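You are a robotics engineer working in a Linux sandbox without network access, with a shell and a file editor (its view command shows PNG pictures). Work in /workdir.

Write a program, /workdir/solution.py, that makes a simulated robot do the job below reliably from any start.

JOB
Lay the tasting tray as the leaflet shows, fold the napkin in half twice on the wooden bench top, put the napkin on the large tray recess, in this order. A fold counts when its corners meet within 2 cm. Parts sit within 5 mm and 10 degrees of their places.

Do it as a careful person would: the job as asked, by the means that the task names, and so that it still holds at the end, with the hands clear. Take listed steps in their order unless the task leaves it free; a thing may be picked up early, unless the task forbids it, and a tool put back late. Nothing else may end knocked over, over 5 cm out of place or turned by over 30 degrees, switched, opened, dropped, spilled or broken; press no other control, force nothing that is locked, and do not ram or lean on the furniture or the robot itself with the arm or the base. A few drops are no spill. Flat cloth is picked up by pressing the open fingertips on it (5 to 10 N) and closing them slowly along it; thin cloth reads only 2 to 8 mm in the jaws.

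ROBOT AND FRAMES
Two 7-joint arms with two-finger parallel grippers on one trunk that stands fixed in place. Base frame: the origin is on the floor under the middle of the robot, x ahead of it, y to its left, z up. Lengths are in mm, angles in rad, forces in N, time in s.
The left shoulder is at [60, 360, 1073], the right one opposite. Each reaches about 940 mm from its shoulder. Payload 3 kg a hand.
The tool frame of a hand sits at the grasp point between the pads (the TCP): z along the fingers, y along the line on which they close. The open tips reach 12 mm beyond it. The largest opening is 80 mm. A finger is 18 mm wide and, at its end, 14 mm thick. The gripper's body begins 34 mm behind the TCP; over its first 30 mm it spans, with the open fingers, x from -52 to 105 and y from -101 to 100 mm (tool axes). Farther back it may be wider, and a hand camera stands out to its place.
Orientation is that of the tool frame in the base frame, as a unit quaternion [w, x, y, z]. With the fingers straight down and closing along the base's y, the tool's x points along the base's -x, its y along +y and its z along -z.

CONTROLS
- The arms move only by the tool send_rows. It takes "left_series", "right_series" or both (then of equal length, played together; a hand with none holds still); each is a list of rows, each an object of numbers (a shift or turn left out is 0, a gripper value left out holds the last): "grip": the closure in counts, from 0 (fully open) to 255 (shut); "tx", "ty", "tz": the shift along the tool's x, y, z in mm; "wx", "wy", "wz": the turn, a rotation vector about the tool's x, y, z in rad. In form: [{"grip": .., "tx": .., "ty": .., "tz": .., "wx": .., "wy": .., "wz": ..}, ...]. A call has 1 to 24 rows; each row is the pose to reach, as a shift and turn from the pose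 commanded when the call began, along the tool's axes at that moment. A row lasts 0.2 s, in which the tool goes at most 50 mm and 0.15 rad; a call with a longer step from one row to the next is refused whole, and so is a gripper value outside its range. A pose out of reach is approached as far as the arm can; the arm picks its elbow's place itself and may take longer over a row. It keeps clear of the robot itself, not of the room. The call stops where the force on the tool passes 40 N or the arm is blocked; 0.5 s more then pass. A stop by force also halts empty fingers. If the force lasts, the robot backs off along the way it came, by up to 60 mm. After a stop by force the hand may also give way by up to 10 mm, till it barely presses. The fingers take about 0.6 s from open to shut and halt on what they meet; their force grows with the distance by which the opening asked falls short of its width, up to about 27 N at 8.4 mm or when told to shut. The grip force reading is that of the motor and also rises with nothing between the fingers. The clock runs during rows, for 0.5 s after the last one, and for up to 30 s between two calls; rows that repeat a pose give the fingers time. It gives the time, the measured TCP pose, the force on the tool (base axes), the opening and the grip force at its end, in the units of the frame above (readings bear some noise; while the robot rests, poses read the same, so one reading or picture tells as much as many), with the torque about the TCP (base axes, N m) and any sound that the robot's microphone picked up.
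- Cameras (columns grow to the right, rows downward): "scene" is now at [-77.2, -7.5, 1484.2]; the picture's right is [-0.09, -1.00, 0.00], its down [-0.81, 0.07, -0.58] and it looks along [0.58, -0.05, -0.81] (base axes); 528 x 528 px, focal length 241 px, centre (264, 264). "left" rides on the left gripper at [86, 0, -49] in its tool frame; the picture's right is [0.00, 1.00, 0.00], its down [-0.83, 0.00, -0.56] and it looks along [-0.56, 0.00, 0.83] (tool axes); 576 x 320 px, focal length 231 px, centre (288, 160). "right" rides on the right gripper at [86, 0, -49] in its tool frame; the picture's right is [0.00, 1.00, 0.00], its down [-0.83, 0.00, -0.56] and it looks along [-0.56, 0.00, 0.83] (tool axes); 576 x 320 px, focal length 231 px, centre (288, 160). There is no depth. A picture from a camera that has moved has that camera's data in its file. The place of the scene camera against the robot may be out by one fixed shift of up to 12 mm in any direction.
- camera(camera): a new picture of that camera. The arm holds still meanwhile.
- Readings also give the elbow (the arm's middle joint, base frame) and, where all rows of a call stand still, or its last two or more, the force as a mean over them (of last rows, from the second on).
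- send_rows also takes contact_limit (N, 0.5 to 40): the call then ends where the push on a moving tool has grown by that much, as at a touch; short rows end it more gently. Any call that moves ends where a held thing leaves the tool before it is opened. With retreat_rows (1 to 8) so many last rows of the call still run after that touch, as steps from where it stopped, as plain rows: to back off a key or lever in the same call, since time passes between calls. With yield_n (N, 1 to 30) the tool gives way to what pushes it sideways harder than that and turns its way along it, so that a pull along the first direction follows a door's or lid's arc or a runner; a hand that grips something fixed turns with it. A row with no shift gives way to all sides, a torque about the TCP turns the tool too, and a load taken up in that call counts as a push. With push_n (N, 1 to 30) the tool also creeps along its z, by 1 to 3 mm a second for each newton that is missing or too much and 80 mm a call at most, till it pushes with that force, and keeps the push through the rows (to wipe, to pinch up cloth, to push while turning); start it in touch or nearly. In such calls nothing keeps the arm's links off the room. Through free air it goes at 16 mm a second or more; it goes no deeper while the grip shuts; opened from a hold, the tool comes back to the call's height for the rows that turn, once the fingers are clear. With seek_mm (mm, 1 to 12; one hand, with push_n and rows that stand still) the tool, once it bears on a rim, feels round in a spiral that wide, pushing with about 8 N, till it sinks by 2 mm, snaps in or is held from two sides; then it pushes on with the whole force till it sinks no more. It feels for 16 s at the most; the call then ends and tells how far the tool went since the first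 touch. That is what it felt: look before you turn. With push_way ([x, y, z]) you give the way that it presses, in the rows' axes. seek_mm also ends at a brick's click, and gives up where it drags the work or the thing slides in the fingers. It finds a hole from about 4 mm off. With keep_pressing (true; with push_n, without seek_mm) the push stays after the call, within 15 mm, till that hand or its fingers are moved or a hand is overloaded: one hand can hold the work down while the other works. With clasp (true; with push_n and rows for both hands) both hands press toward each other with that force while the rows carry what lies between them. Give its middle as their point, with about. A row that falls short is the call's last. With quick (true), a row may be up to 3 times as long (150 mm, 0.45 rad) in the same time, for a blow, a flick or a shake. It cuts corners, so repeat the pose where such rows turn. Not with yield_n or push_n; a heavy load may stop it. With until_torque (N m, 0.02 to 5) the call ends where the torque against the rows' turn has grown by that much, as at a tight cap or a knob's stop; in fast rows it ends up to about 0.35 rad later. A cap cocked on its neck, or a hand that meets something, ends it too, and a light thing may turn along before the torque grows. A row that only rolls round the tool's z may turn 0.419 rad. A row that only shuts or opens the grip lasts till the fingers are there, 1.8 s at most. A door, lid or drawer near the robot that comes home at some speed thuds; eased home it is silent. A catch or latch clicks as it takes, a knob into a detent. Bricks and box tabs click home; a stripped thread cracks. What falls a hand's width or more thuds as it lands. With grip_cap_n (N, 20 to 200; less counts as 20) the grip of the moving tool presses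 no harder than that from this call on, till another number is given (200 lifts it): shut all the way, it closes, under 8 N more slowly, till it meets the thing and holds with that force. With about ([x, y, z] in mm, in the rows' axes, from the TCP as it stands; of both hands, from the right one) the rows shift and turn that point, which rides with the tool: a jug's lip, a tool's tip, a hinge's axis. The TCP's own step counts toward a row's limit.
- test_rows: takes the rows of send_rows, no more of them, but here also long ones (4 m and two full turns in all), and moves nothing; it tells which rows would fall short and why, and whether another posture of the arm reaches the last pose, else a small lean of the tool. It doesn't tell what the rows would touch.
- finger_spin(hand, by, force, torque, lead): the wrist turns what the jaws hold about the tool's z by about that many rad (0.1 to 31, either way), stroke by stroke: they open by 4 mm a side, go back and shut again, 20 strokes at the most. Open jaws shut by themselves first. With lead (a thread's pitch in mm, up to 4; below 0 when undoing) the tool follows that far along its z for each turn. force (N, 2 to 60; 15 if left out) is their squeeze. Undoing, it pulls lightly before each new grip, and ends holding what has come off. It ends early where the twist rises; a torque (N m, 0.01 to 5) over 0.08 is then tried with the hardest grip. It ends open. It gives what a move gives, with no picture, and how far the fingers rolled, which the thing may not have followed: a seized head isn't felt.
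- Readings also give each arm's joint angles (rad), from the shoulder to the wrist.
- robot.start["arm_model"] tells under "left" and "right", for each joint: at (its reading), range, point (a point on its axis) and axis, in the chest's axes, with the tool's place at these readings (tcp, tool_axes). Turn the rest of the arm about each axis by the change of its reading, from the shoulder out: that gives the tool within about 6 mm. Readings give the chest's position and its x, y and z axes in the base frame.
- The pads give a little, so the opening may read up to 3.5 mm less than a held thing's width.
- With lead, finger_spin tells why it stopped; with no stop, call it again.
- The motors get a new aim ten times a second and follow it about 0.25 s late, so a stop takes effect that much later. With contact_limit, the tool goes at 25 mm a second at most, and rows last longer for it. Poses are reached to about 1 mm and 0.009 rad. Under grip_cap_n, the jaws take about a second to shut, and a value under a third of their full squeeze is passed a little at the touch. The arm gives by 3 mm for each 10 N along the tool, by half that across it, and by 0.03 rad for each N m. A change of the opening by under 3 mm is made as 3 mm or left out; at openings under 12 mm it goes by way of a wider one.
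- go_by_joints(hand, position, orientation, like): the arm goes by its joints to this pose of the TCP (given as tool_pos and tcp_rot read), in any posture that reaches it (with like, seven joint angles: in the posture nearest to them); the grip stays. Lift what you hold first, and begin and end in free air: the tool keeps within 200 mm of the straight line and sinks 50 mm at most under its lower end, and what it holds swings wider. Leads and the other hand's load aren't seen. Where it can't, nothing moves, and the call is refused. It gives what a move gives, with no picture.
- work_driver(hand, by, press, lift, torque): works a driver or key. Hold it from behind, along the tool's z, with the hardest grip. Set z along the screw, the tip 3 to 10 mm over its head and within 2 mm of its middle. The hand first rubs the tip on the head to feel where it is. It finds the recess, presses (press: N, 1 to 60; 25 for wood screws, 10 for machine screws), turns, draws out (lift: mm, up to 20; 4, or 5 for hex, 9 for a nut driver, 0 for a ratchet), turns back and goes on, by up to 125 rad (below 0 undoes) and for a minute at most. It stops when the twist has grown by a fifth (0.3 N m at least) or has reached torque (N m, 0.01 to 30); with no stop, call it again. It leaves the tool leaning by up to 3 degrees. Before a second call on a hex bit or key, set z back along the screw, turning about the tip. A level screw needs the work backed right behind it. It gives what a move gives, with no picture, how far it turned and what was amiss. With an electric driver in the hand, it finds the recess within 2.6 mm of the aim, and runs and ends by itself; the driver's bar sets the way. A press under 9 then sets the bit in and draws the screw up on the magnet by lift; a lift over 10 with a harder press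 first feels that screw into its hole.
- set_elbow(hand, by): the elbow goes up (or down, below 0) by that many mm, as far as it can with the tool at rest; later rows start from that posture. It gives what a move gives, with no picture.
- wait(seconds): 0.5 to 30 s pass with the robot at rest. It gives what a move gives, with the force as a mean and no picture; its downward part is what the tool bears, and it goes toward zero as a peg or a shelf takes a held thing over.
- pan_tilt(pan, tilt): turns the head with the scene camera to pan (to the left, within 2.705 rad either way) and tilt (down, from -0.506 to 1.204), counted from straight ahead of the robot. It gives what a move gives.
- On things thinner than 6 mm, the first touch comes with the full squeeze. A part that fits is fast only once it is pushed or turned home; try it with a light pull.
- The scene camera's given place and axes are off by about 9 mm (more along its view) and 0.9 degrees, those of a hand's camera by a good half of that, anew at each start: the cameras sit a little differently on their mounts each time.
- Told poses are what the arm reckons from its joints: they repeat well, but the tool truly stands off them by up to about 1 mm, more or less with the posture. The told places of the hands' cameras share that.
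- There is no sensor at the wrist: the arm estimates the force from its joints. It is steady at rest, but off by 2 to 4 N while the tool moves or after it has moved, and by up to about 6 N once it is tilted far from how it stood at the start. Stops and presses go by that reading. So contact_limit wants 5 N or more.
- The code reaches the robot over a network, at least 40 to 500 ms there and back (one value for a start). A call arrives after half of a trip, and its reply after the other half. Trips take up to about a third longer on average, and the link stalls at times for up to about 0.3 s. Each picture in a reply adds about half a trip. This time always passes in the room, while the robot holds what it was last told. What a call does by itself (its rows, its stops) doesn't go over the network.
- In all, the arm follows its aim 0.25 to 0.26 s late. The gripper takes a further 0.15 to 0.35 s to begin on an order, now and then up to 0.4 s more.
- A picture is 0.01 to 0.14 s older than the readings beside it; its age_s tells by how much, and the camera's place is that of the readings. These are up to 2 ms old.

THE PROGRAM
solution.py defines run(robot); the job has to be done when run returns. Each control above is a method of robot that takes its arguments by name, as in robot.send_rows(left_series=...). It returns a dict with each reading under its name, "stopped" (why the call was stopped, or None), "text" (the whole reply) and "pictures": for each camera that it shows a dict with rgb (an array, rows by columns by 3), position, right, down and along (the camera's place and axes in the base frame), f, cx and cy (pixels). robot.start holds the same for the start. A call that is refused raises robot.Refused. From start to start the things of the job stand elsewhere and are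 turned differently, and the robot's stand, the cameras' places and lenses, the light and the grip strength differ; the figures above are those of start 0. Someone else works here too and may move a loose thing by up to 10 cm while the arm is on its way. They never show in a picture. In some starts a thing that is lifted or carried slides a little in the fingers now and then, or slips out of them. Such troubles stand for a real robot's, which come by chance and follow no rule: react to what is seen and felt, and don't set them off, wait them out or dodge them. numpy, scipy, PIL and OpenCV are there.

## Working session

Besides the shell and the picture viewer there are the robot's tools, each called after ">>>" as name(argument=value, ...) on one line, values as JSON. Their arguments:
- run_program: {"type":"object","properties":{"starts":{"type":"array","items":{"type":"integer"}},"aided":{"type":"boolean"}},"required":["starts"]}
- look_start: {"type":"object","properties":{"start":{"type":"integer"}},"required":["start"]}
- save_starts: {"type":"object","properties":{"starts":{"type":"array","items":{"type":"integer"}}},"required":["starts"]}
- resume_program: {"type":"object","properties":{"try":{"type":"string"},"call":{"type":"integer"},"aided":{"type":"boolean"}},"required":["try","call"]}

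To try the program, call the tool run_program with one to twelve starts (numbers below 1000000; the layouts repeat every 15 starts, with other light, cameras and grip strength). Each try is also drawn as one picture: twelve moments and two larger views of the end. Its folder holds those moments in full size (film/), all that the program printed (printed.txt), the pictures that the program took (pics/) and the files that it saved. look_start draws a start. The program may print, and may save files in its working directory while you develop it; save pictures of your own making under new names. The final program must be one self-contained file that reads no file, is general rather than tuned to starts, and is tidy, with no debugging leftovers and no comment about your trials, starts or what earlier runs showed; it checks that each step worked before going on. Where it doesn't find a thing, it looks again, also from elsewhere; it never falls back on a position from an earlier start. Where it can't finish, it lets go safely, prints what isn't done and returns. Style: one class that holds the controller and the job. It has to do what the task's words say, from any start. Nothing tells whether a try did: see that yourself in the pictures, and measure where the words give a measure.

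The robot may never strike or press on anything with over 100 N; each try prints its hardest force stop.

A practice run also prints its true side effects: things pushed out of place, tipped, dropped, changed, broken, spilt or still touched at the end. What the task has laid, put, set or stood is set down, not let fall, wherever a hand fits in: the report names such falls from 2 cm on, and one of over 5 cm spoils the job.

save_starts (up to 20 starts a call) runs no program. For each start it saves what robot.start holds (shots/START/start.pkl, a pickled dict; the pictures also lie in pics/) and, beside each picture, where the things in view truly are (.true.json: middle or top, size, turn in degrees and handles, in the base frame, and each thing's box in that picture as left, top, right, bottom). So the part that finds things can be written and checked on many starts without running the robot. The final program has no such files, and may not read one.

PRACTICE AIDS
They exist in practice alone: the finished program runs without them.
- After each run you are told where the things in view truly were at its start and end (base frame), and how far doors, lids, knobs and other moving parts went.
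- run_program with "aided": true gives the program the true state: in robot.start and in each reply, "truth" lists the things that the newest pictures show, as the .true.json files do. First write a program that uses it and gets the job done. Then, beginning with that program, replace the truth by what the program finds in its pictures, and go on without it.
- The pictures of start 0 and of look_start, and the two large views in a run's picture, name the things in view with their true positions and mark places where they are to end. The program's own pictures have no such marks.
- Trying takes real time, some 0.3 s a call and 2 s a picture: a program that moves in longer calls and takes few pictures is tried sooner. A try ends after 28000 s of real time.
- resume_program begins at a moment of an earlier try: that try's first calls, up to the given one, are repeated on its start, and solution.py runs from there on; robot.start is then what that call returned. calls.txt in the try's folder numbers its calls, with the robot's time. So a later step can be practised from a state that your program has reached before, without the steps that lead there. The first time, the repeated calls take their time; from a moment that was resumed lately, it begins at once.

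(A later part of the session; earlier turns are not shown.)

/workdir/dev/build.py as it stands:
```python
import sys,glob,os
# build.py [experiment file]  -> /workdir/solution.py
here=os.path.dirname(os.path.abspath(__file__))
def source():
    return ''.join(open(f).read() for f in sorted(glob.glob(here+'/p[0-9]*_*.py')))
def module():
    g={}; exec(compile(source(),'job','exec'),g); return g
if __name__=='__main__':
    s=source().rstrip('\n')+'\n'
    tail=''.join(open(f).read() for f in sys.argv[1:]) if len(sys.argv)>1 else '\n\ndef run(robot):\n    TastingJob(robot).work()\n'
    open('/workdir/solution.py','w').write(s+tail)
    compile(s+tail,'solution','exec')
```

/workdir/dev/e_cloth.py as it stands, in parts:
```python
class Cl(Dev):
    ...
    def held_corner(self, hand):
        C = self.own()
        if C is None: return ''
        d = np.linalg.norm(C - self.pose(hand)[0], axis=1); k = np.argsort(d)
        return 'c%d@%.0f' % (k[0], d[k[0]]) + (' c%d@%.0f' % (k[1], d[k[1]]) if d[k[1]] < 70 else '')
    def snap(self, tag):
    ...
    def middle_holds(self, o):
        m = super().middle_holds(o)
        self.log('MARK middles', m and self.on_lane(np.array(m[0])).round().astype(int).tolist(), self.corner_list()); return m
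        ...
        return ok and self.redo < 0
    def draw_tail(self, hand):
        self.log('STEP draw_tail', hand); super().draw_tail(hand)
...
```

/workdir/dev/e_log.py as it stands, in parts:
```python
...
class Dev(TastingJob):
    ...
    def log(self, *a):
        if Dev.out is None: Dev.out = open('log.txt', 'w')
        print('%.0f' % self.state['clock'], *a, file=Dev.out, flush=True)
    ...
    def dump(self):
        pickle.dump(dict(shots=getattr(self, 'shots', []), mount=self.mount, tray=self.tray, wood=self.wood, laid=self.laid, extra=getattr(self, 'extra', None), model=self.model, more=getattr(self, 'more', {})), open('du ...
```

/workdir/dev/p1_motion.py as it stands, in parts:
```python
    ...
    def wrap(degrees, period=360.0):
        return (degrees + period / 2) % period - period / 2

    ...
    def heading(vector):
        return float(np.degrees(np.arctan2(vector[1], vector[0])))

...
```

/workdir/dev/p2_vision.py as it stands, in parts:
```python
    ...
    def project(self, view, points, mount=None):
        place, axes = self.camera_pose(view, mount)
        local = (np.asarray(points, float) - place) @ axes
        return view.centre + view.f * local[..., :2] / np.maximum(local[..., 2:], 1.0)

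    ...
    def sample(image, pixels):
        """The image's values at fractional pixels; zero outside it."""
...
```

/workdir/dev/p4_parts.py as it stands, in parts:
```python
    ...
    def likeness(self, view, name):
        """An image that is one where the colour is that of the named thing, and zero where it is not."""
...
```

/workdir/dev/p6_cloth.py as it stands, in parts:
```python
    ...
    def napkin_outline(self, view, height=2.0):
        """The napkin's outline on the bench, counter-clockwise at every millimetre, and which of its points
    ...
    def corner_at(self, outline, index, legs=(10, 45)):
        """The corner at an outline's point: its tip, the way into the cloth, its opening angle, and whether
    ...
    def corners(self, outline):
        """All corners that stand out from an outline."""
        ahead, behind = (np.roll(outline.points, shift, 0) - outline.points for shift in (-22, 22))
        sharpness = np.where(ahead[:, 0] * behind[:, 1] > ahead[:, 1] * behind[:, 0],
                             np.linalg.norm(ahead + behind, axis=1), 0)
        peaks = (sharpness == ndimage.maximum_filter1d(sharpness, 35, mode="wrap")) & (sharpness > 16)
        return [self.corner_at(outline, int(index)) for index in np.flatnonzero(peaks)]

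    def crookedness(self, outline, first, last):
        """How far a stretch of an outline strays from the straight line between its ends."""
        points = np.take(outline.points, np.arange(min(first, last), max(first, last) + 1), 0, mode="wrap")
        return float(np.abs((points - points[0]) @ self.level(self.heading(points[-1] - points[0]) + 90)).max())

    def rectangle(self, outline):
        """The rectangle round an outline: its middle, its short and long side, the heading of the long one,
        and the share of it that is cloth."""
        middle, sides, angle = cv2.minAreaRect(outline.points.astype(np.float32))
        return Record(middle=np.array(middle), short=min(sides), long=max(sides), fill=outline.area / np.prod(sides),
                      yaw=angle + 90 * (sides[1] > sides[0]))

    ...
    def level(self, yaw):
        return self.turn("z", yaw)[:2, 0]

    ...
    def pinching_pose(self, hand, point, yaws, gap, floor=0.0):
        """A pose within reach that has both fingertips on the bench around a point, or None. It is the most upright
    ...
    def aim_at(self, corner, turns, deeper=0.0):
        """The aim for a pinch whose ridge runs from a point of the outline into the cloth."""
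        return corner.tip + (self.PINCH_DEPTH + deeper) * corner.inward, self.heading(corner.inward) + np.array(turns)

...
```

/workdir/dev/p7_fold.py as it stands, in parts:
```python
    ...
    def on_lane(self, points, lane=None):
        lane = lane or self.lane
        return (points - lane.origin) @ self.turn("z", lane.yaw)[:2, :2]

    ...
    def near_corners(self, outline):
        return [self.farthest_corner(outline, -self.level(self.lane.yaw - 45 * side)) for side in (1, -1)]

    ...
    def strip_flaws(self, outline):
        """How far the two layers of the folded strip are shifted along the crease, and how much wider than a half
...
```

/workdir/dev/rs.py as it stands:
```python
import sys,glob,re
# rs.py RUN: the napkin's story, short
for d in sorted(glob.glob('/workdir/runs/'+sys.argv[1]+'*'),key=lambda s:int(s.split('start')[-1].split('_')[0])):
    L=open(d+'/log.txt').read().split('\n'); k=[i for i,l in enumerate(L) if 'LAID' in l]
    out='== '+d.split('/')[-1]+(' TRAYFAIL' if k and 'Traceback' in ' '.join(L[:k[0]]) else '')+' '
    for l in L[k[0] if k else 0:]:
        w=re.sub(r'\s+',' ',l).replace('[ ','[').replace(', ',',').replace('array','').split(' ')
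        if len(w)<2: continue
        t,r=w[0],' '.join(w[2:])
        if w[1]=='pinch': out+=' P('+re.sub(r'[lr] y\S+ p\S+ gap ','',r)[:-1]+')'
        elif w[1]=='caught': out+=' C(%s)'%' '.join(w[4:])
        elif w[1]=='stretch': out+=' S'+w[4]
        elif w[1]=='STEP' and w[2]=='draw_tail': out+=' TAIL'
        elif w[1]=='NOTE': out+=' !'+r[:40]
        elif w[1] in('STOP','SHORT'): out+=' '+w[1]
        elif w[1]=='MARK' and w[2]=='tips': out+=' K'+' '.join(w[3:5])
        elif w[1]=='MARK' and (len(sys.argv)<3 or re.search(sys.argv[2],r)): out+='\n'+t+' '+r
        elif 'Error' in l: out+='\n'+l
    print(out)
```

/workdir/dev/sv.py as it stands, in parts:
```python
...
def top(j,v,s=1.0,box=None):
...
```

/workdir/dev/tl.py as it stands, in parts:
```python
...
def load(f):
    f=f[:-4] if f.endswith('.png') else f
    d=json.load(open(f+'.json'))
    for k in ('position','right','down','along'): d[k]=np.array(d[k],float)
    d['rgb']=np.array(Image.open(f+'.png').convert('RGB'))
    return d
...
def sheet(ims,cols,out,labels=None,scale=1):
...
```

```bash
cd /workdir/dev; cat sv.py t_h.py t_m4.py dd.py | cut -c1-220; python3 rs.py 053 'folded|strip|released|final' | cut -c1-200 | grep -v "^[0-9]* folded 155 .*163" | head -70
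```

```text
import sys,glob
from dd import *
# sv.py RUNPREFIX cols scale tag... : top views (ortho) with true corners, of the pictures whose tag holds one of the words
def top(j,v,s=1.0,box=None):
    x0,x1,y0,y1=box or (530,950,j.tray[1]+170,j.tray[1]+650)
    xs=x1-(np.arange(int((x1-x0)*s))+.5)/s; ys=y1-(np.arange(int((y1-y0)*s))+.5)/s
    X=np.stack(np.broadcast_arrays(xs[:,None],ys[None,:],j.bench+2),-1)
    im=j.sample(v.rgb,j.project(v,X)); im=np.clip(im*(200/np.percentile(v.rgb[...,0],85)),0,255).astype(np.uint8)
    P=lambda p:(int((y1-p[1])*s),int((x1-p[0])*s))
    for t in v.truth:
        if t['name']=='napkin':
            for k,c in enumerate(t['own_corners']):
                col=(255,0,0) if c[2]<760 else (255,255,0)
                cv2.circle(im,P(c),3,col,1); cv2.putText(im,'%d'%k,P(np.array(c)+[3,-3,0]),0,0.45,col)
    return im
if __name__=='__main__':
    ims=[];lab=[]
    for d in sorted(glob.glob('/workdir/runs/'+sys.argv[1]+'*'),key=lambda s:int(s.split('start')[-1].split('_')[0])):
        name=d.split('/')[-1]; j,V=dump(name)
        for v in V:
            if any(k in v.tag or k==str(v.index) for k in sys.argv[4:]):
                ims.append(top(j,v,float(sys.argv[3]))); lab.append('%s %d t%.0f %s %s'%(name[9:],v.index,v.clock,v.hand[0],v.tag[:18]))
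    sheet(ims,int(sys.argv[2]),'/tmp/a.png',lab,1); print(len(ims))
import sys,pickle,re
from dd import *
for d in sorted(glob.glob('/workdir/runs/'+sys.argv[1]+'*'),key=lambda s:int(s.split('start')[-1].split('_')[0])):
    name=d.split('/')[-1]; j,V=dump(name); j.lane=pickle.load(open(d+'/dump.pkl','rb'))['more']['lane']; last=None
    for v in V:
        if v.tag.startswith('survey_napkin'):
            C=[np.array(t['own_corners'],float) for t in v.truth if t['name']=='napkin']; o=j.napkin_outline(v)
            if not C or not o or (last is not None and np.abs(last-C[0]).max()<3): continue
            last=C[0]; h,m=j.hem_holds(o),j.middle_holds(o); f=lambda h:h and (j.on_lane(np.array(h[0])).round().astype(int).tolist(),round(h[1]))
            if h or m or j.is_folded(o,311): print(name[4:],int(v.clock),f(h),f(m),j.strip_flaws(o) if j.is_folded(o,311) or j.rectangle(o).short<175 else '',np.c_[j.on_lane(C[0][:,:2])].round().astype(int).tolist())
import sys,re
from sv import *
ims=[];lab=[]
for name in sys.argv[1:]:
    j,V=dump(name); o=pickle.load(open('/workdir/runs/'+name+'/dump.pkl','rb'))['more']['lane'].origin
    for v in [v for v in V if 'strip_at_brink' in v.tag][:3]:
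        im=top(j,v,2.0,(500,640,o[1]-120,o[1]+90)).astype(np.float32)
        im=np.clip((im-40)*1.4,0,255).astype(np.uint8); r=int((640-o[0])*2); im[r,::4]=(255,255,0)
        ims.append(im); lab.append('%s t%.0f'%(name,v.clock))
sheet(ims,4,'/tmp/a.png',lab,1); print(len(ims))
import build,pickle,numpy as np,cv2,glob
from tl import *
from types import SimpleNamespace as N
np.set_printoptions(precision=1,suppress=True,linewidth=170)
J=build.module()['TastingJob']
start=pickle.load(open('/workdir/shots/0/start.pkl','rb'))
def dump(run):
    d=pickle.load(open(sorted(glob.glob('/workdir/runs/'+run))[-1]+'/dump.pkl','rb'))
    j=J(N(start=start)); j.mount=d['mount']; j.tray=d['tray']; j.wood=d['wood']; j.extra=d.get('extra')
    V=[]
    for i,s in enumerate(d['shots']):
        v=j.as_view(s['hand'],s['pic'],s['tool'],s['gap']); v.truth=s['truth']; v.tag=s['tag']; v.index=i; v.clock=s['clock']; v.tray=s['tray']; v.other=s['other']; V.append(v)
    return j,V
def zoom(v,box=None,s=3):
    im=v.rgb.astype(np.uint8)
    im=cv2.resize(im,None,fx=s,fy=s,interpolation=cv2.INTER_CUBIC)
    return im
def dots(im,px,s,c,r=1):
    for p in np.reshape(px,(-1,2)):
        if np.isfinite(p).all(): cv2.circle(im,(int(round((p[0]+.5)*s)),int(round((p[1]+.5)*s))),r,c,-1)
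== 053_start0  P(2.4 c3@60) C(c1@27) S336 K[102. -36.] P(2.0 c0@17) S261 !the napkin is out of reach !the napkin is out of reach !the napkin is out of reach !the napkin is out of reach
== 053_start1  P(6.8 c2@32) C(c0@44) S333 K[161. -42.] P(1.9 c1@9) S230 P(1.9 c1@40; 1.9 c0@71) S265
835 folded 311 True 321x155 fill 0.97 [7 13] 56,-165,10 46,151,1 45,158,1 52,-153,8
875 strip 3.0 len 286 sides 76 76 -24,63,-3 286,76,1 291,77,1 -10,75,-2
904 f2 released [5 9 9 14 18 23] 280,80,1 288,76,1 297,74,1 275,80,1
926 folded 155 True 160x159 fill 0.95 [5 8 10 15 18 23] 277,76,1 285,71,1 293,70,1 272,75,1 P(3.5 c0@153)
1001 folded 155 True 167x162 fill 0.91 [2 12 15 17 27 29] 220,-198,11 231,-184,10 236,-173,10 221,-196,11
1016 folded 155 True 167x162 fill 0.92 [1 12 15 17 27 29] 213,-209,11 223,-195,10 226,-183,10 214,-208,11
1026 final [-2. -3. 3.] [1 12 15 17 27 29]
== 053_start2  P(2.0 c2@45) C(c0@32 c1@65) S316 K[169. 45.] P(2.0 c3@15) S302 !the napkin is out of reach !the napkin is out of reach !the napkin is out of reach !the napkin is out of reach
== 053_start3  P(2.4 c3@55) C(c1@24) S377 K[102. -53.] P(2.1 c0@20) S268 !the napkin is out of reach !the napkin is out of reach !the napkin is out of reach !the napkin is out of reach
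== 053_start4  P(2.4 c2@52) C(c0@33) S362 K[135. -33.] P(2.0 c3@14) S255 P(2.0 c3@69; 2.0 c0@40) S264
795 folded 311 False 337x167 fill 0.89 [24 39] 71,-176,7 44,-148,4 49,161,1 44,138,1 P(2.2 c2@145) !the hanging tip of the napkin was not ca TAIL P(7.5 c2@26 c0@29) C(c1@14) S283 TAIL K[111. -13.] SHO
== 053_start5  P(2.0 c2@36) C(c0@34) S357 K[147. -65.] !a hand was stopped on its way to the nap TAIL P(10.4 c3@9) C(c3@52 c0@60) S295 TAIL K[173. -37.] SHORT !a hand was stopped on its way to the nap
== 053_start6  P(2.2 c2@65) C(c0@22 c1@48) S305 TAIL K[61. 9.] P(2.3 c2@14) S439 K[134. -31.] P(9.1 c1@6 c3@17) S298 P(1.9 c1@38; 1.9 c0@45) S257
1011 folded 311 True 330x160 fill 0.93 [17 26] 69,-168,9 47,141,1 46,158,1 49,-153,1
1050 strip 1.3 len 295 sides 76 78 -24,58,-11 279,79,1 296,79,1 -9,78,-3
1069 strip 0.6 len 293 sides 77 77 -24,59,-19 277,78,1 294,79,1 -14,79,-6 !the napkin's end did not stay in the fin
1098 folded 311 True 318x157 fill 0.94 [17 28] -22,42,-23 276,65,1 293,66,1 -14,63,-7
1118 strip 0.6 len 292 sides 78 77 -21,59,-22 277,77,1 294,78,1 -13,80,-6 !the napkin's end did not stay in the fin
1146 folded 311 True 317x157 fill 0.94 [17 28] -21,42,-24 276,65,1 293,66,1 -14,63,-7
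1166 strip 0.6 len 293 sides 78 77 -21,58,-24 277,78,1 294,79,1 -13,80,-7 !the napkin's end did not stay in the fin
== 053_start7  P(8.6 c3@48) C(c1@38 c0@56) S360 K[92. -37.] P(2.2 c0@19) S272 !the napkin is out of reach !the napkin is out of reach !the napkin is out of reach !the napkin is out of reach
== 053_start9  P(2.3 c2@84) C(c0@30 c1@56) S322 K[134. -8.] P(2.0 c1@10) S263 !the napkin is out of reach !the napkin is out of reach !the napkin is out of reach !the napkin is out of reach
== 053_start12  P(2.1 c3@55) C(c1@28) S353 K[85. -12.] P(2.1 c0@19) S301 P(4.0 c0@29; 2.1 c1@22) S265
728 folded 311 True 318x159 fill 0.96 [11 12] 54,164,4 56,-150,4 47,-156,7 49,154,8
760 strip 1.8 len 289 sides 78 76 294,71,4 -16,72,-4 -22,79,-5 284,75,9
786 f2 released [2 6 7 9 11 13] 295,70,5 282,67,5 291,74,4 289,73,3
870 folded 155 True 162x158 fill 0.96 [3 4 5 10 11 13] 165,-228,11 168,-238,13 160,-228,13 162,-230,12
883 folded 155 True 162x157 fill 0.96 [3 4 5 10 11 13] 183,-207,11 184,-218,13 178,-207,13 180,-209,12
892 final [-3. 1. 4.] [3 4 5 10 11 13]
== 053_start13  P(1.9 c3@57) C(c1@33) S363 K[110. -33.] P(1.9 c0@19) S264 P(1.9 c0@35; 2.2 c1@28) S265
698 folded 311 False 329x225 fill 0.74 [62 214] 58,105,1 172,-161,4 -31,-86,-38 48,166,2 P(2.4 c0@117) C(c1@13 c2@49) S271 TAIL K[134. -63.] SHORT !a hand was stopped on its way to the nap SHORT TAIL 
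== 053_start14  P(2.1 c2@38) C(c0@19) S372 K[181. -21.] P(2.7 c1@24 c3@26) S244 P(2.1 c3@15 c1@26) C(c0@24) S291 TAIL K[91. -69.] SHORT !a hand was stopped on its way to the nap SHORT TAIL P(3.6 c3@34
```

```bash
cd /workdir/dev; cat > t_v1.py <<'E'
import sys,re
from sv import *
# close views of the open corner, contrast raised
ims=[];lab=[]
for name in sys.argv[2:]:
    j,V=dump(name)
    for v in [v for v in V if re.search(sys.argv[1],v.tag)][:2]:
        C=[np.array(t['own_corners'],float) for t in v.truth if t['name']=='napkin']
        if not C: continue
        C=C[0]; c=np.median(C,0) if 'square' in v.tag else C[np.argsort(C[:,0])[-2:]].mean(0)
        s=3.0; h=45
        xs=c[0]+h-(np.arange(int(2*h*s))+.5)/s; ys=c[1]+h-(np.arange(int(2*h*s))+.5)/s
        X=np.stack(np.broadcast_arrays(xs[:,None],ys[None,:],c[2]),-1); px=j.project(v,X)
        im=j.sample(v.rgb,px).astype(np.float32); m=j.sample(j.likeness(v,'napkin'),px)>0.5
        if m.sum()<100: continue
        g=im.mean(-1); mu=np.median(g[m]); im=np.clip(128+(im-mu)*200/mu,0,255).astype(np.uint8)
        for k,p in enumerate(C):
            q=(int((c[1]+h-p[1])*s),int((c[0]+h-p[0])*s)); cv2.circle(im,q,2,(255,0,0),1)
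        ims.append(im); lab.append('%s %s'%(name[9:],v.tag[:14]))
sheet(ims,6,'/tmp/a.png',lab,1); print(len(ims))
E
python3 t_v1.py 'square_at|^second_fold' 054_start15 054_start17 054_start19 054_start20 054_start25 053_start1 053_start12
```

```text
14
```

View /tmp/a.png

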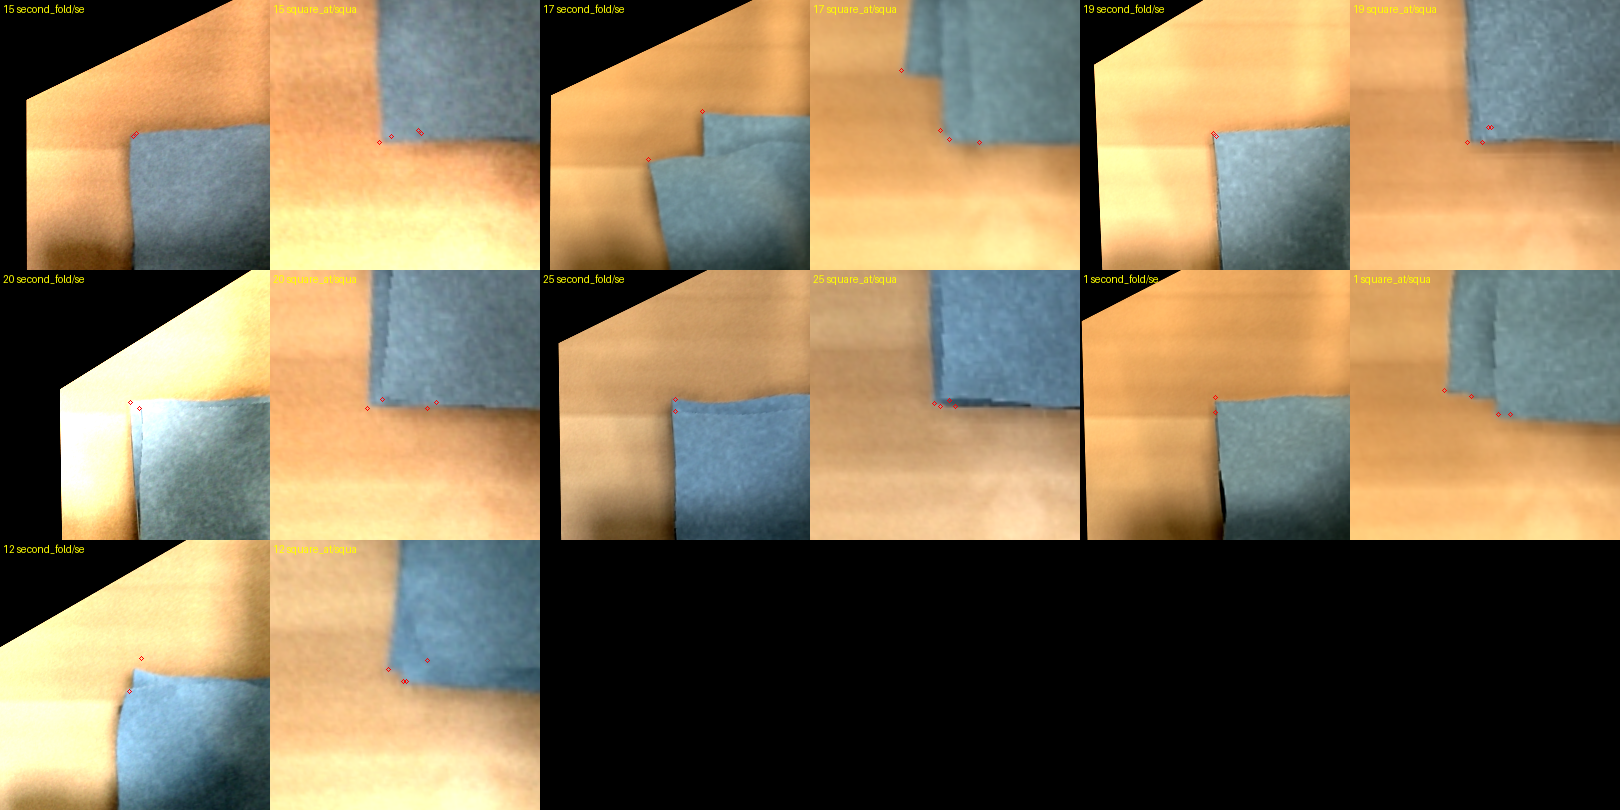

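```bash
cd /workdir/dev; cat > t_n.py <<'E'
import sys,pickle,re
from dd import *
def notch(j,o,yaw,a=33):
    p=[o.points[np.argmax(o.points@j.level(yaw+s))] for s in (-a,a)]
    return np.linalg.norm(p[0]-p[1])
for d in sorted(sum((glob.glob('/workdir/runs/'+r+'*') for r in sys.argv[1:]),[])):
    name=d.split('/')[-1]; j,V=dump(name)
    try: j.lane=pickle.load(open(d+'/dump.pkl','rb'))['more']['lane']
    except KeyError: continue
    last=None
    for v in V:
        if v.tag.startswith(('survey_napkin','square_at')):
            C=[np.array(t['own_corners'],float) for t in v.truth if t['name']=='napkin']; o=j.napkin_outline(v,2 if 'survey' in v.tag else 4 if j.on_lane(C[0][0,:2])[1]>-160 else 13) if C else None
            if not C or not o or (last is not None and np.abs(last-C[0]).max()<3): continue
            last=C=C[0]; r=j.rectangle(o); D=np.sort(np.linalg.norm(C[:,None]-C,axis=-1)[np.triu_indices(4,1)]).round()
            L=np.c_[j.on_lane(C[:,:2])].round().astype(int)
            if r.short<175 and r.long>290 and abs(j.wrap(r.yaw-90,180))<20:
                y=j.wrap(r.yaw-90,180); k=np.argsort(-L[:,1])
                print('STRIP',name[4:],int(v.clock),j.strip_flaws(o),'notch',[[round(notch(j,o,y+w,a)) for a in (28,33,37)] for w in (135,-135)],'true',[round(np.linalg.norm(C[a]-C[b])) for a,b in (k[:2],k[2:])],L[k].tolist())
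            elif r.long<185:
                y=r.yaw+45+90*np.round(j.wrap(j.heading(C.mean(0)[:2]-r.middle)-r.yaw-45)/90)
                print('   SQ',name[4:],int(v.clock),'%.0fx%.0f'%(r.long,r.short),[round(notch(j,o,y,a)) for a in (28,33,37)],D[-1])
            else:
                m=j.middle_holds(o)
                if m:
                    cs=j.near_corners(o); out=[]
                    for c,h in zip(cs,m[0]):
                        way=j.level(j.heading(m[0][0]-m[0][1])-90); P=o.points-h; side=np.abs(P@j.level(j.heading(way)+90))<15
                        out.append(round((P@way)[side].max()))
                    print('      SMOOTH',name[4:],int(v.clock),out,'len',[round(np.linalg.norm(a-b)) for a,b in ((cs[0].tip,cs[1].tip),m[0])])
E
python3 t_n.py 053 054
```

```text
      SMOOTH start0 672 [91, 109] len [311, 256]
      SMOOTH start1 770 [97, 114] len [304, 244]
STRIP start1 835 [10.4 -5.2 -1.9] notch [[3, 3, 4], [1, 15, 16]] true [7, 13] [[45, 158], [46, 151], [52, -153], [56, -165]]
   SQ start1 926 160x159 [21, 22, 23] 23.0
   SQ start1 948 164x163 [21, 22, 22] 23.0
   SQ start1 1001 167x161 [28, 29, 30] 29.0
   SQ start1 1016 168x162 [27, 28, 28] 29.0
      SMOOTH start12 668 [92, 87] len [307, 255]
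STRIP start12 727 [ 6.  -2.2  0.1] notch [[13, 14, 14], [3, 3, 4]] true [12, 11] [[54, 164], [49, 154], [56, -150], [47, -156]]
   SQ start12 805 163x160 [6, 10, 11] 12.0
   SQ start12 825 162x156 [9, 10, 11] 13.0
   SQ start12 870 161x158 [3, 4, 5] 13.0
   SQ start12 882 162x157 [2, 2, 3] 13.0
      SMOOTH start13 641 [94, 61] len [315, 251]
   SQ start14 1102 89x34 [64, 65, 65] 268.0
      SMOOTH start2 808 [96, 85] len [299, 253]
      SMOOTH start3 622 [94, 99] len [307, 252]
      SMOOTH start4 726 [121, 88] len [310, 251]
STRIP start4 794 [25.9 -1.4  0.6] notch [[4, 27, 27], [43, 44, 46]] true [24, 39] [[49, 161], [44, 138], [44, -148], [71, -176]]
      SMOOTH start5 1127 [150, 126] len [302, 239]
      SMOOTH start6 941 [100, 97] len [307, 254]
STRIP start6 1010 [18.6 -2.7 -3.1] notch [[3, 7, 8], [32, 34, 34]] true [17, 26] [[46, 158], [47, 141], [49, -153], [69, -168]]
      SMOOTH start7 741 [91, 49] len [314, 251]
      SMOOTH start15 428 [101, 90] len [307, 252]
      SMOOTH start15 491 [111, 117] len [308, 259]
      SMOOTH start15 530 [115, 110] len [305, 265]
STRIP start15 586 [ 4.9 -3.  -2.3] notch [[2, 4, 4], [6, 7, 7]] true [4, 3] [[24, 159], [26, 156], [28, -156], [30, -158]]
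      SMOOTH start15 650 [104, 104] len [311, 259]
STRIP start15 707 [ 6.  -3.4 -2. ] notch [[4, 5, 6], [2, 2, 21]] true [2, 2] [[26, 157], [24, 156], [26, -155], [24, -155]]
   SQ start15 785 167x161 [8, 9, 70] 14.0
   SQ start15 805 163x162 [3, 3, 4] 14.0
   SQ start15 849 165x164 [3, 4, 4] 11.0
   SQ start15 862 165x163 [2, 3, 3] 11.0
      SMOOTH start17 420 [124, 82] len [303, 250]
      SMOOTH start17 486 [103, 118] len [300, 252]
STRIP start17 548 [ 9.  -3.7 -0.7] notch [[22, 23, 23], [21, 27, 28]] true [19, 3] [[40, 170], [24, 159], [26, -145], [28, -147]]
STRIP start17 588 [ 8.1 -1.3 -1.8] notch [[25, 26, 27], [3, 14, 14]] true [24, 11] [[41, 169], [22, 155], [28, -142], [32, -152]]
   SQ start17 689 160x158 [29, 29, 31] 34.0
   SQ start17 710 166x164 [29, 30, 30] 36.0
   SQ start17 761 180x173 [30, 31, 31] 73.0
      SMOOTH start19 471 [114, 115] len [309, 261]
STRIP start19 521 [10.   5.8 -4. ] notch [[26, 27, 27], [2, 2, 3]] true [23, 18] [[43, 163], [22, 154], [43, -153], [27, -158]]
      SMOOTH start19 581 [106, 102] len [307, 261]
STRIP start19 636 [ 7.4 -6.5 -1. ] notch [[3, 3, 5], [9, 13, 25]] true [1, 5] [[23, 159], [23, 158], [26, -152], [28, -156]]
   SQ start19 713 162x160 [4, 5, 19] 9.0
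   SQ start19 733 162x161 [3, 3, 4] 10.0
   SQ start19 791 161x160 [4, 5, 14] 13.0
   SQ start19 803 161x160 [3, 3, 13] 14.0
      SMOOTH start20 392 [108, 94] len [309, 253]
      SMOOTH start20 458 [113, 119] len [304, 260]
STRIP start20 514 [ 7.5 -1.  -1.9] notch [[4, 6, 6], [3, 5, 5]] true [9, 6] [[26, 158], [24, 152], [27, -159], [26, -161]]
STRIP start20 554 [ 4.9 -2.3 -1.6] notch [[5, 6, 12], [3, 4, 5]] true [5, 5] [[25, 156], [29, 154], [28, -159], [27, -159]]
   SQ start20 638 166x160 [3, 4, 4] 23.0
   SQ start20 659 163x160 [3, 4, 5] 23.0
   SQ start20 704 168x160 [3, 5, 5] 24.0
   SQ start20 716 170x160 [2, 2, 9] 25.0
   SQ start21 919 159x155 [36, 39, 41] 127.0
      SMOOTH start21 1418 [115, 90] len [310, 253]
      SMOOTH start21 1470 [113, 67] len [309, 256]
      SMOOTH start21 1539 [114, 117] len [311, 256]
      SMOOTH start22 491 [112, 114] len [307, 257]
      SMOOTH start22 842 [109, 92] len [314, 261]
STRIP start22 894 [ 7.  -6.2  0.7] notch [[4, 6, 6], [3, 23, 24]] true [9, 16] [[26, 163], [32, 156], [20, -149], [36, -151]]
      SMOOTH start22 962 [119, 103] len [310, 263]
      SMOOTH start23 604 [138, 80] len [319, 256]
      SMOOTH start23 680 [99, 82] len [310, 256]
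STRIP start23 740 [22.9  4.6 -8.6] notch [[37, 39, 44], [4, 7, 8]] true [36, 23] [[36, 164], [6, 144], [38, -149], [28, -166]]Traceback (most recent call last):
  File "/workdir/dev/t_n.py", line 19, in <module>
    print('STRIP',name[4:],int(v.clock),j.strip_flaws(o),'notch',[[round(notch(j,o,y+w,a)) for a in (28,33,37)] for w in (135,-135)],'true',[round(np.linalg.norm(C[a]-C[b])) for a,b in (k[:2],k[2:])],L[k].tolist())
                                        ~~~~~~~~~~~~~^^^
  File "job", line 1915, in strip_flaws
    return _quantile_unchecked(
        a, q, axis, out, overwrite_input, method, keepdims, weights)
    return _ureduce(a,
                    func=_quantile_ureduce_func,
    ...<5 lines>...
                    overwrite_input=overwrite_input,
                    method=method)
    r = func(a, **kwargs)
    result = _quantile(arr,
                       quantiles=q,
    ...<2 lines>...
                       out=out,
                       weights=wgt)
    slices_having_nans = np.isnan(arr[-1, ...])
                                  ~~~^^^^^^^^^
IndexError: index -1 is out of bounds for axis 0 with size 0
```

```bash
cd /workdir/dev; cat lr.py | head -20; sed -n '/^689/,/^775/p' ../runs/054_start17/log.txt | cut -c1-200 | grep -v corner; cat > t_v2.py <<'E'
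import sys,re
from sv import *
ims=[];lab=[]
for name in sys.argv[1:]:
    j,V=dump(name)
    k=[i for i,v in enumerate(V) if 'carry_napkin' in v.tag]
    for v in V[k[0]:k[-1]+2]:
        ims.append(cv2.resize(np.ascontiguousarray(v.rgb[::-1,::-1]).astype(np.uint8),None,fx=.8,fy=.8)); lab.append('%s t%.0f %s'%(name[9:],v.clock,v.tag[:14]))
sheet(ims,3,'/tmp/a.png',lab,1); print(len(ims))
E
python3 t_v2.py 054_start17 054_start15 054_start20 054_start25
```

```text
import sys
from dd import *
# lr.py RUN cols scale hand(l/r/b) t0 t1 [crop x0 y0 x1 y1]: a run's pictures in order, upright, with true corners
j,V=dump(sys.argv[1]); s=float(sys.argv[3]); ims=[];lab=[]
for v in V:
    if (sys.argv[4]=='b' or v.hand[0]==sys.argv[4]) and float(sys.argv[5])<=v.clock<=float(sys.argv[6]):
        im=np.clip(zoom(v,s=s)*(200/np.percentile(v.rgb[...,0],85)),0,255).astype(np.uint8)
        for tt in v.truth:
            if tt['name']=='napkin':
                for k,p in enumerate(j.project(v,np.array(tt['own_corners'],float))):
                    q=tuple(int(x) for x in np.clip((p+.5)*s,-999,9999)); cv2.circle(im,q,3,(255,0,0),1); cv2.putText(im,str(k),(q[0]+3,q[1]-3),0,0.5,(255,255,0))
        if len(sys.argv)>7:
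            x0,y0,x1,y1=[int(float(a)*s) for a in sys.argv[7:11]]; im=im[y0:y1,x0:x1]
        ims.append(np.ascontiguousarray(im)); lab.append('t%.0f %s'%(v.clock,v.hand[0]))
sheet(ims,int(sys.argv[2]),'/tmp/a.png',lab,1); print(len(ims))
689 MARK folded 155 True 161x158 fill 0.92 [ 7  9 13 23 28 34] 285,73,6 276,73,5 303,52,1 288,70,1
689 STEP carry_napkin
699 touch [(np.float64(3.2), -0.2)]
711 MARK square [-139.  268.] 1 166x163 [ 7 10 14 24 28 36]
720 elbow r [ 1.   1.1 -0.7] [ 0.9  1.  -0.4]
723 elbow r [ 0.9  1.1 -0.4] [ 0.9  1.1 -0.4]
728 touch [(np.float64(4.3), 3.2)]
733 pinch r y-90 p0 gap 1.2 c1@148;
734 elbow r [ 0.9  1.2 -0.4] [ 0.9  1.2 -0.4]
736 elbow r [ 0.9  1.2 -0.4] [ 0.9  1.2 -0.4]
748 elbow r [ 0.5  1.2 -0.4] [ 0.4  1.1 -0.3]
752 touch [(np.float64(2.0), 2.2)]
762 MARK square [-11.  28.] 1 180x173 [ 6 23 28 53 57 73]
762 MARK folded 155 False 180x173 fill 0.87 [ 6 23 28 53 57 73] 163,-205,18 163,-258,15 185,-188,16 166,-201,15
762 NOTE the napkin has come unfolded
774 MARK folded 155 False 185x178 fill 0.87 [ 6 23 28 53 57 73] 163,-205,18 163,-258,15 185,-188,16 166,-201,15
774 MARK hem None 163,-205,18 163,-258,15 185,-188,16 166,-201,15
774 MARK spread
774 NOTE the napkin is out of reach
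786 MARK spread
786 NOTE the napkin is out of reach
791 Traceback (most recent call last):
  File "solution.py", line 2314, in run
    j.do_napkin()
    ~~~~~~~~~~~^^
  File "solution.py", line 2094, in do_napkin
    raise self.Trouble("the napkin could not be folded")
<run_path>.TastingJob.Trouble: the napkin could not be folded

12
```

View /tmp/a.png

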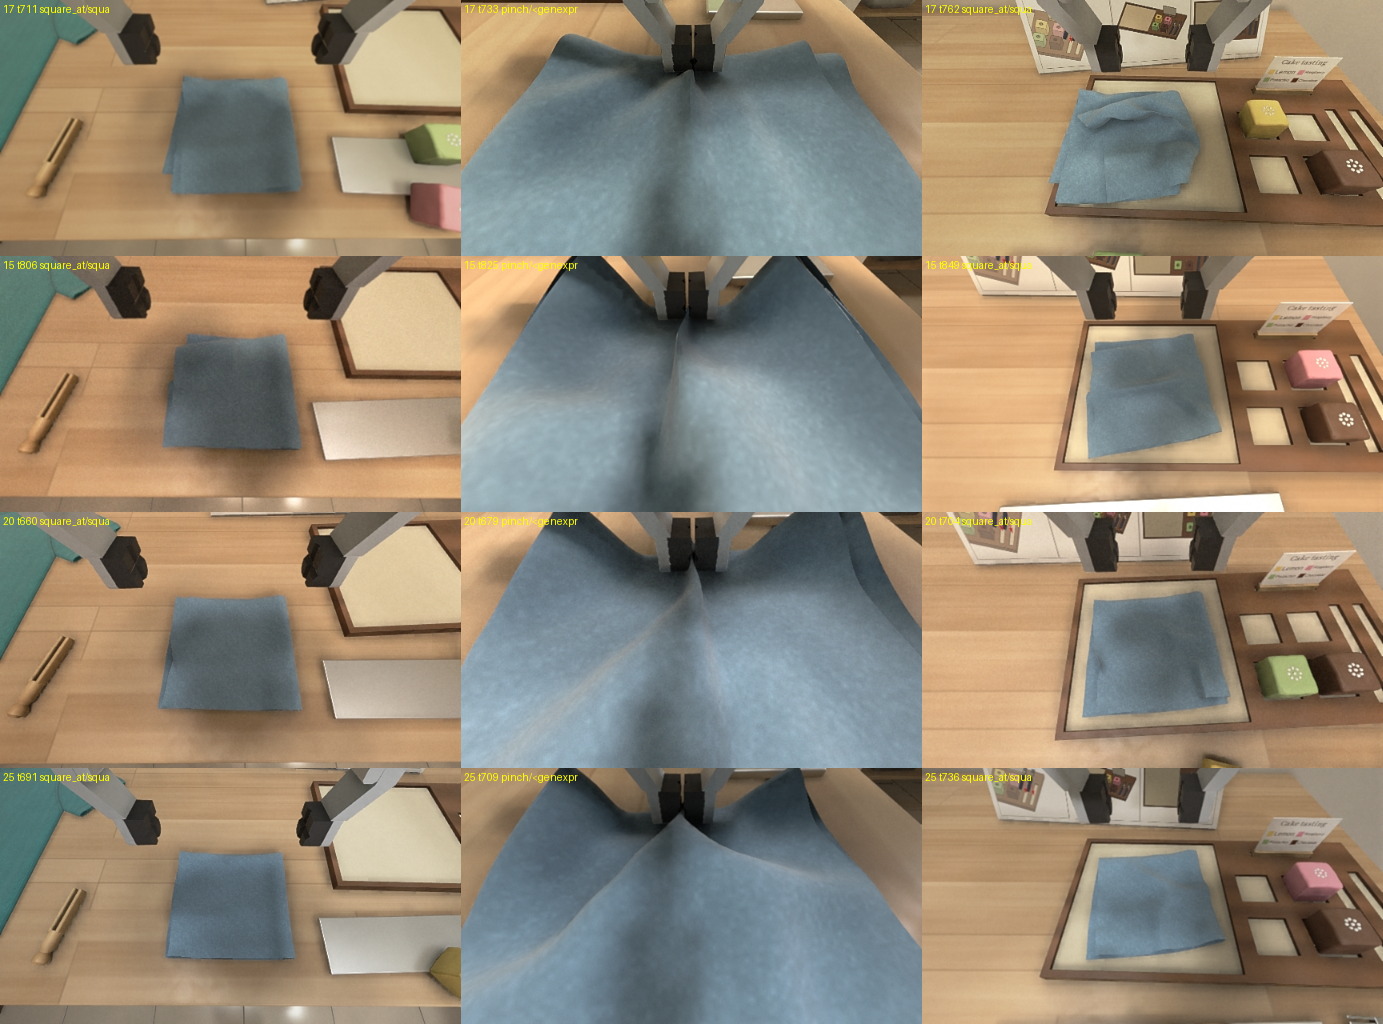

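```bash
cd /workdir/dev; cat > t_r.py <<'E'
import sys,pickle,re,itertools
from dd import *
for d in sorted(sum((glob.glob('/workdir/runs/'+r+'*') for r in sys.argv[1:]),[])):
    name=d.split('/')[-1]; j,V=dump(name)
    try: j.lane=pickle.load(open(d+'/dump.pkl','rb'))['more']['lane']
    except KeyError: continue
    L=open(d+'/log.txt').read().split('\n')
    for i,v in enumerate(V):
        if 'hang_up' in v.tag and v.tag.startswith('pinch'):
            s=[w for w in V[:i] if w.tag.startswith('survey_napkin')][-1]; o=j.napkin_outline(s)
            C=[np.array(t['own_corners'],float) for t in s.truth if t['name']=='napkin'][0]
            p,R=v.tool; k=np.argmin(np.linalg.norm(o.points-p[:2],axis=1)); n=len(o.points)
            cs=j.corners(o); c=min(cs,key=lambda c:abs(abs((k-c.index+n//2)%n-n//2)-65)); side=(k-c.index+n//2)%n-n//2
            dk=np.linalg.norm(C[:,:2]-c.tip,axis=1); inward=j.corner_at(o,k,(2,20)).inward
            rest=[l for l in L if l and l.split()[0].isdigit() and int(l.split()[0])>=v.clock-1]
            out=[]
            for l in rest:
                w=re.sub(r'\s+',' ',l).replace('[ ','[').replace(', ',',').split(' ')
                if len(w)<3: continue
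                if w[1]=='caught': out.append('C '+' '.join(w[4:]))
                if w[1]=='stretch': out.append('S'+w[4])
                if w[2]=='tips': out.append(' '.join(w[3:]))
                if w[1]=='NOTE' or w[2] in('hem','middles') or 'draw_tail' in l: out.append(' '.join(w[2:4])[:12]); break
            print(name[4:].replace('start',''),int(v.clock),'side',side,'c%d@%.0f'%(dk.argmin(),dk.min()),'cam','in' if R[:2,0]@inward>0 else 'out','y%.0f'%j.wrap(j.heading(R[:,1])-90),'|',' '.join(out))
E
python3 t_r.py 053 054
```

```text
0 535 side -67 c3@6 cam out y-177 | C c1@27 S336 [102. -36.] open 82 c0 [1 0] z1 c2 [85 26] z1 S261 middles [[[4
1 622 side -65 c2@32 cam out y47 | C c0@44 S333 [161. -42.] open 86 c1 [1 1] z4 c3 [86 -54] z6 S230 middles [[[9
12 544 side -64 c3@3 cam out y-165 | C c1@28 S353 [85. -12.] open 84 c0 [1 0] z1 c2 [114 -2] z1 S301 middles [[[4
13 524 side -67 c3@3 cam in y5 | C c1@33 S363 [110. -33.] open 84 c0 [0 0] z1 c2 [107 5] z1 S264 middles [[[4
13 718 side -64 c0@149 cam out y175 | C c1@13 c2@49 S271 draw_tail ri
13 841 side 65 c1@23 cam out y1 | C c1@29 c2@70 S386 [148. -92.] open 88 c2 [-1 -2] z2 c0 [73 103] z3 a hand
13 955 side -62 c0@4 cam out y30 | C c2@24 c1@67 S274 draw_tail ri
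14 557 side -62 c2@22 cam out y31 | C c0@19 S372 [181. -21.] open 136 c3 [-5 11] z1 c1 [7 32] z1 S244 middles None
14 702 side 64 c1@39 cam out y-89 | C c0@24 S291 draw_tail ri
14 839 side 66 c1@27 cam out y-71 | C c0@22 S180 draw_tail ri
14 985 side 64 c1@91 cam out y-173 | C c1@51 S356 [132. -92.] open 85 c0 [-4 -3] z4 c2 [55 75] z4 a hand
14 1122 side 84 c3@8 cam in y87 | C c1@27 S356 [170. -4.] open 97 c0 [-3 -2] z10 c2 [60 -32] z1 S263
2 643 side -69 c2@18 cam out y34 | C c0@32 c1@65 S316 [169. 45.] open 96 c3 [0 0] z1 c2 [89 32] z1 S302 middles [[[2
3 495 side -63 c3@2 cam out y-177 | C c1@24 S377 [102. -53.] open 85 c0 [0 0] z1 c2 [116 18] z1 S268 middles [[[4
4 596 side -62 c2@5 cam out y24 | C c0@33 S362 [135. -33.] open 94 c3 [1 -1] z1 c2 [125 71] z25 S255 middles [[[8
4 813 side -65 c2@152 cam out y179 | the hanging
4 969 side 70 c3@5 cam out y-4 | C c1@14 S283 draw_tail ri
4 1152 side -66 c3@2 cam out y-51 | C c1@16 S387 [157. -35.] open 85 c0 [1 -1] z1 c3 [68 101] z25 S274
5 522 side -65 c2@28 cam in y-153 | C c0@34 S357 [147. -65.] open 122 c1 [-6 9] z1 c3 [15 34] z1 a hand
5 641 side 58 c3@45 cam out y-94 | C c3@52 c0@60 S295 draw_tail ri
5 767 side -65 c1@2 cam out y-83 | C c0@26 c1@68 S260 draw_tail ri
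5 941 side 64 c0@124 cam out y172 | C c2@27 S279 draw_tail ri
6 708 side -63 c2@26 cam out y24 | C c0@22 c1@48 S305 draw_tail ri
7 620 side -62 c3@3 cam out y-179 | C c1@38 c0@56 S360 [92. -37.] open 87 c0 [0 0] z1 c2 [143 15] z1 S272 middles [[[5
9 559 side 65 c2@12 cam out y118 | C c0@30 c1@56 S322 [134. -8.] open 87 c1 [-1 -1] z1 c3 [106 54] z1 S263 middles [[[7
15 302 side -65 c3@5 cam out y179 | C c1@29 S369 [103. -56.] open 85 c0 [0 0] z1 c2 [110 38] z1 S253 hem [[77,134
17 274 side -64 c2@17 cam out y31 | C c0@30 c1@68 S320 [178. 16.] open 94 c3 [1 2] z1 c2 [58 54] z5 S293 hem [[36,126
19 295 side -67 c2@4 cam out y24 | C c0@27 S386 [164. -41.] open 93 c3 [1 0] z1 c1 [24 20] z2 S264 hem [[37,135
20 270 side -63 c2@30 cam out y27 | C c0@37 S362 [162. -29.] open 95 c1 [0 3] z1 c3 [0 3] z2 S253 hem [[56,170
21 418 side -64 c3@13 cam in y-2 | C c2@61 S263 draw_tail ri
21 798 side -65 c0@12 cam out y25 | C c3@41 c2@54 S312 draw_tail ri
21 933 side 66 c0@17 cam out y-47 | the hanging
21 1080 side -70 c2@1 cam out y-92 | C c0@24 S272 draw_tail ri
21 1290 side 64 c3@4 cam out y-89 | C c1@8 S397 [127. -37.] open 80 c0 [-1 -2] z4 c2 [58 33] z12 S298 hem [[67,152
22 346 side -68 c3@2 cam out y-171 | C c1@33 S367 [120. -80.] open 85 c0 [-1 1] z1 c2 [30 90] z4 S244 hem [[72,166
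22 577 side -66 c1@5 cam out y-77 | C c3@49 S335 [147. -43.] open 100 c2 [-3 1] z9 c0 [102 31] z1 S265 hem [[72,135
23 379 side -67 c2@30 cam out y23 | C c0@24 S307 draw_tail ri
23 829 side -63 c1@2 cam out y-44 | C c3@58 S343 [166. -9.] open 92 c0 [-1 -1] z6 c2 [50 -40] z10 S299 hem None
23 997 side -66 c1@1 cam out y-78 | the hanging
23 1134 side 67 c2@50 cam out y-26 | C c0@22 c1@60 S382 [176. -132.] open 77 c1 [47 -41] z7 c3 [5 112] z1 the napkin
23 1251 side 73 c1@62 cam out y51 | C c2@45 S246 draw_tail ri
25 277 side -62 c2@11 cam out y30 | C c0@24 S370 [142. -17.] open 95 c3 [1 0] z1 c1 [79 -9] z1 S285 hem [[25,139
26 183 side -66 c3@5 cam out y-166 | C c1@22 S360 [85. -38.] open 83 c0 [1 0] z1 c2 [107 4] z1 S283 hem [[78,148
26 504 side 68 c3@1 cam out y34 | C c1@2 S365 [164. -32.] open 93 c0 [-2 -2] z2 c2 [52 -27] z2 S283 hem None
26 630 side -68 c3@1 cam out y-79 | C c1@9 c2@60 S363 [145. -142.] open 50 c2 [-2 0] z1 c0 [66 103] z3 a hand
26 727 side -65 c0@3 cam out y-68 | the pinch
26 752 side -68 c0@3 cam out y-70 | C c1@3 S290 draw_tail ri
27 190 side -71 c3@0 cam out y-165 | C c1@19 S364 [85. -59.] open 85 c0 [-1 1] z1 c2 [156 34] z1 S268 hem [[78,136
29 304 side -66 c2@21 cam out y31 | C c0@23 S368 [177. -41.] open 152 c3 [0 7] z1 c1 [13 46] z1 S247 hem None
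29 448 side 64 c2@5 cam out y45 | C c0@24 S381 [199. -57.] open 74 c3 [18 -17] z1 c1 [20 40] z15 S262 hem None
29 588 side 66 c3@28 cam out y-94 | C c1@28 S378 [182. -79.] open 102 c0 [-1 3] z1 c2 [3 46] z14 S244 hem None
29 728 side -63 c3@16 cam out y-88 | C c1@24 S372 [87. -63.] open 80 c2 [1 2] z7 c0 [130 31] z4 S265 hem [[90,144
29 1047 side 63 c0@72 cam in y18 | C c3@17 S326 [102. -19.] open 82 c2 [0 -1] z1 c0 [66 -4] z3 S280
```

```bash
cd /workdir/dev; cat > t_r2.py <<'E'
import sys,pickle,re,itertools
from sv import *
ims=[];lab=[]
for d in sorted(sum((glob.glob('/workdir/runs/'+r+'*') for r in sys.argv[1:]),[])):
    name=d.split('/')[-1]; j,V=dump(name)
    try: j.lane=pickle.load(open(d+'/dump.pkl','rb'))['more']['lane']
    except KeyError: continue
    i=[i for i,v in enumerate(V) if 'hang_up' in v.tag and v.tag.startswith('pinch')][0]
    s=[w for w in V[:i] if w.tag.startswith('survey_napkin')][-1]; o=j.napkin_outline(s); m=o.points.mean(0)
    box=(m[0]-150,m[0]+150,m[1]-150,m[1]+150); im=top(j,s,0.85,box); P=lambda p:(int((box[3]-p[1])*.85),int((box[1]-p[0])*.85))
    C=[np.array(t['own_corners'],float) for t in s.truth if t['name']=='napkin'][0]; out=[]
    for corner,side in itertools.product(j.corners(o),(-1,1)):
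        parts=(j.crookedness(o, corner.index + 8 * side, corner.index + 90 * side), abs(corner.opening - 90) / 6, min(corner.blunt, 12) / 2, 20 * (not corner.sure))
        h=j.corner_at(o,(corner.index+65*side)%len(o.points),(2,20)); aim=j.aim_at(h,(0,180))
        why='O'*int(j.lane.others.query(aim[0])[0]<=40)+'B'*int(j.on_lane(aim[0])[0]<=40)+'R'*(j.pinching_pose('left',*aim,44) is None)
        dk=np.linalg.norm(C[:,:2]-corner.tip,axis=1)
        out.append((sum(parts),'c%d@%.0f %+d %.1f%s'%(dk.argmin(),dk.min(),side,sum(parts),why)))
        if sum(parts)<9: cv2.putText(im,'%.0f%s'%(sum(parts),why),P(aim[0]),0,0.4,(255,255,255))
    print(name[4:],[b for a,b in sorted(out)[:4]])
    cv2.circle(im,P(V[i].tool[0]),5,(0,255,0),1); ims.append(im); lab.append(name[4:])
sheet(ims,6,'/tmp/a.png',lab,1)
E
python3 t_r2.py 053 054
```

```text
start0 ['c3@6 +1 3.5R', 'c3@6 -1 4.2', 'c0@29 -1 5.4', 'c2@31 -1 5.6']
start1 ['c2@32 -1 10.8', 'c2@103 +1 15.6', 'c0@57 +1 16.4', 'c2@103 -1 16.5']
start12 ['c3@3 -1 4.5', 'c2@29 -1 8.0', 'c0@53 +1 14.9', 'c2@46 +1 15.6']
start13 ['c3@3 -1 2.4', 'c2@23 -1 12.1', 'c0@55 +1 14.6', 'c2@19 +1 15.9']
start14 ['c2@22 -1 5.7', 'c3@1 -1 6.6', 'c2@56 +1 12.9', 'c3@1 +1 15.1']
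start2 ['c2@18 -1 5.0', 'c3@90 +1 12.7', 'c3@9 -1 12.7', 'c0@53 +1 16.1']
start3 ['c3@2 -1 4.4', 'c3@2 +1 7.6', 'c2@34 -1 8.9', 'c2@34 +1 9.6']
start4 ['c2@5 +1 2.8R', 'c2@5 -1 3.0', 'c2@109 -1 8.1', 'c0@36 -1 9.1']
start5 ['c2@28 -1 6.0', 'c0@33 -1 7.2', 'c3@35 -1 11.6R', 'c3@109 +1 14.4']
start6 ['c2@26 -1 7.0', 'c3@6 -1 13.3', 'c3@6 +1 16.1', 'c0@32 -1 16.3']
start7 ['c3@3 -1 3.7', 'c3@3 +1 4.1R', 'c2@37 +1 7.4', 'c2@37 -1 10.3']
start9 ['c2@12 +1 4.1', 'c3@1 -1 5.0', 'c3@1 +1 6.3', 'c2@12 -1 6.8']
start15 ['c3@5 -1 3.3', 'c3@5 +1 4.8R', 'c2@33 -1 5.5', 'c2@33 +1 11.0']
start17 ['c2@17 -1 5.2', 'c3@7 -1 12.3', 'c3@87 +1 12.6', 'c0@59 +1 14.0']
start19 ['c2@4 +1 3.5R', 'c2@4 -1 3.6', 'c2@108 -1 7.4', 'c0@35 -1 8.4']
start20 ['c2@30 -1 6.8', 'c0@32 -1 7.9', 'c3@34 -1 10.9R', 'c3@107 +1 14.2']
start21 ['c3@13 -1 7.1', 'c2@27 -1 8.7', 'c0@61 +1 14.1', 'c2@31 +1 18.7']
start22 ['c3@2 +1 3.6R', 'c3@2 -1 3.7', 'c2@39 +1 7.6', 'c2@39 -1 10.3']
start23 ['c2@30 -1 6.5', 'c3@2 -1 9.8', 'c2@79 +1 10.3', 'c0@60 +1 13.9']
start25 ['c3@2 -1 4.1', 'c2@11 -1 4.3', 'c3@2 +1 9.1', 'c3@92 +1 10.6']
start26 ['c3@5 -1 5.0', 'c3@100 +1 7.0', 'c2@39 -1 7.3', 'c3@100 -1 11.6']
start27 ['c3@0 -1 3.5', 'c2@28 -1 7.1', 'c3@91 +1 9.2', 'c0@52 +1 15.0']
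start29 ['c2@21 -1 6.4', 'c3@4 -1 7.4', 'c2@56 +1 12.4', 'c3@4 +1 15.8']
```

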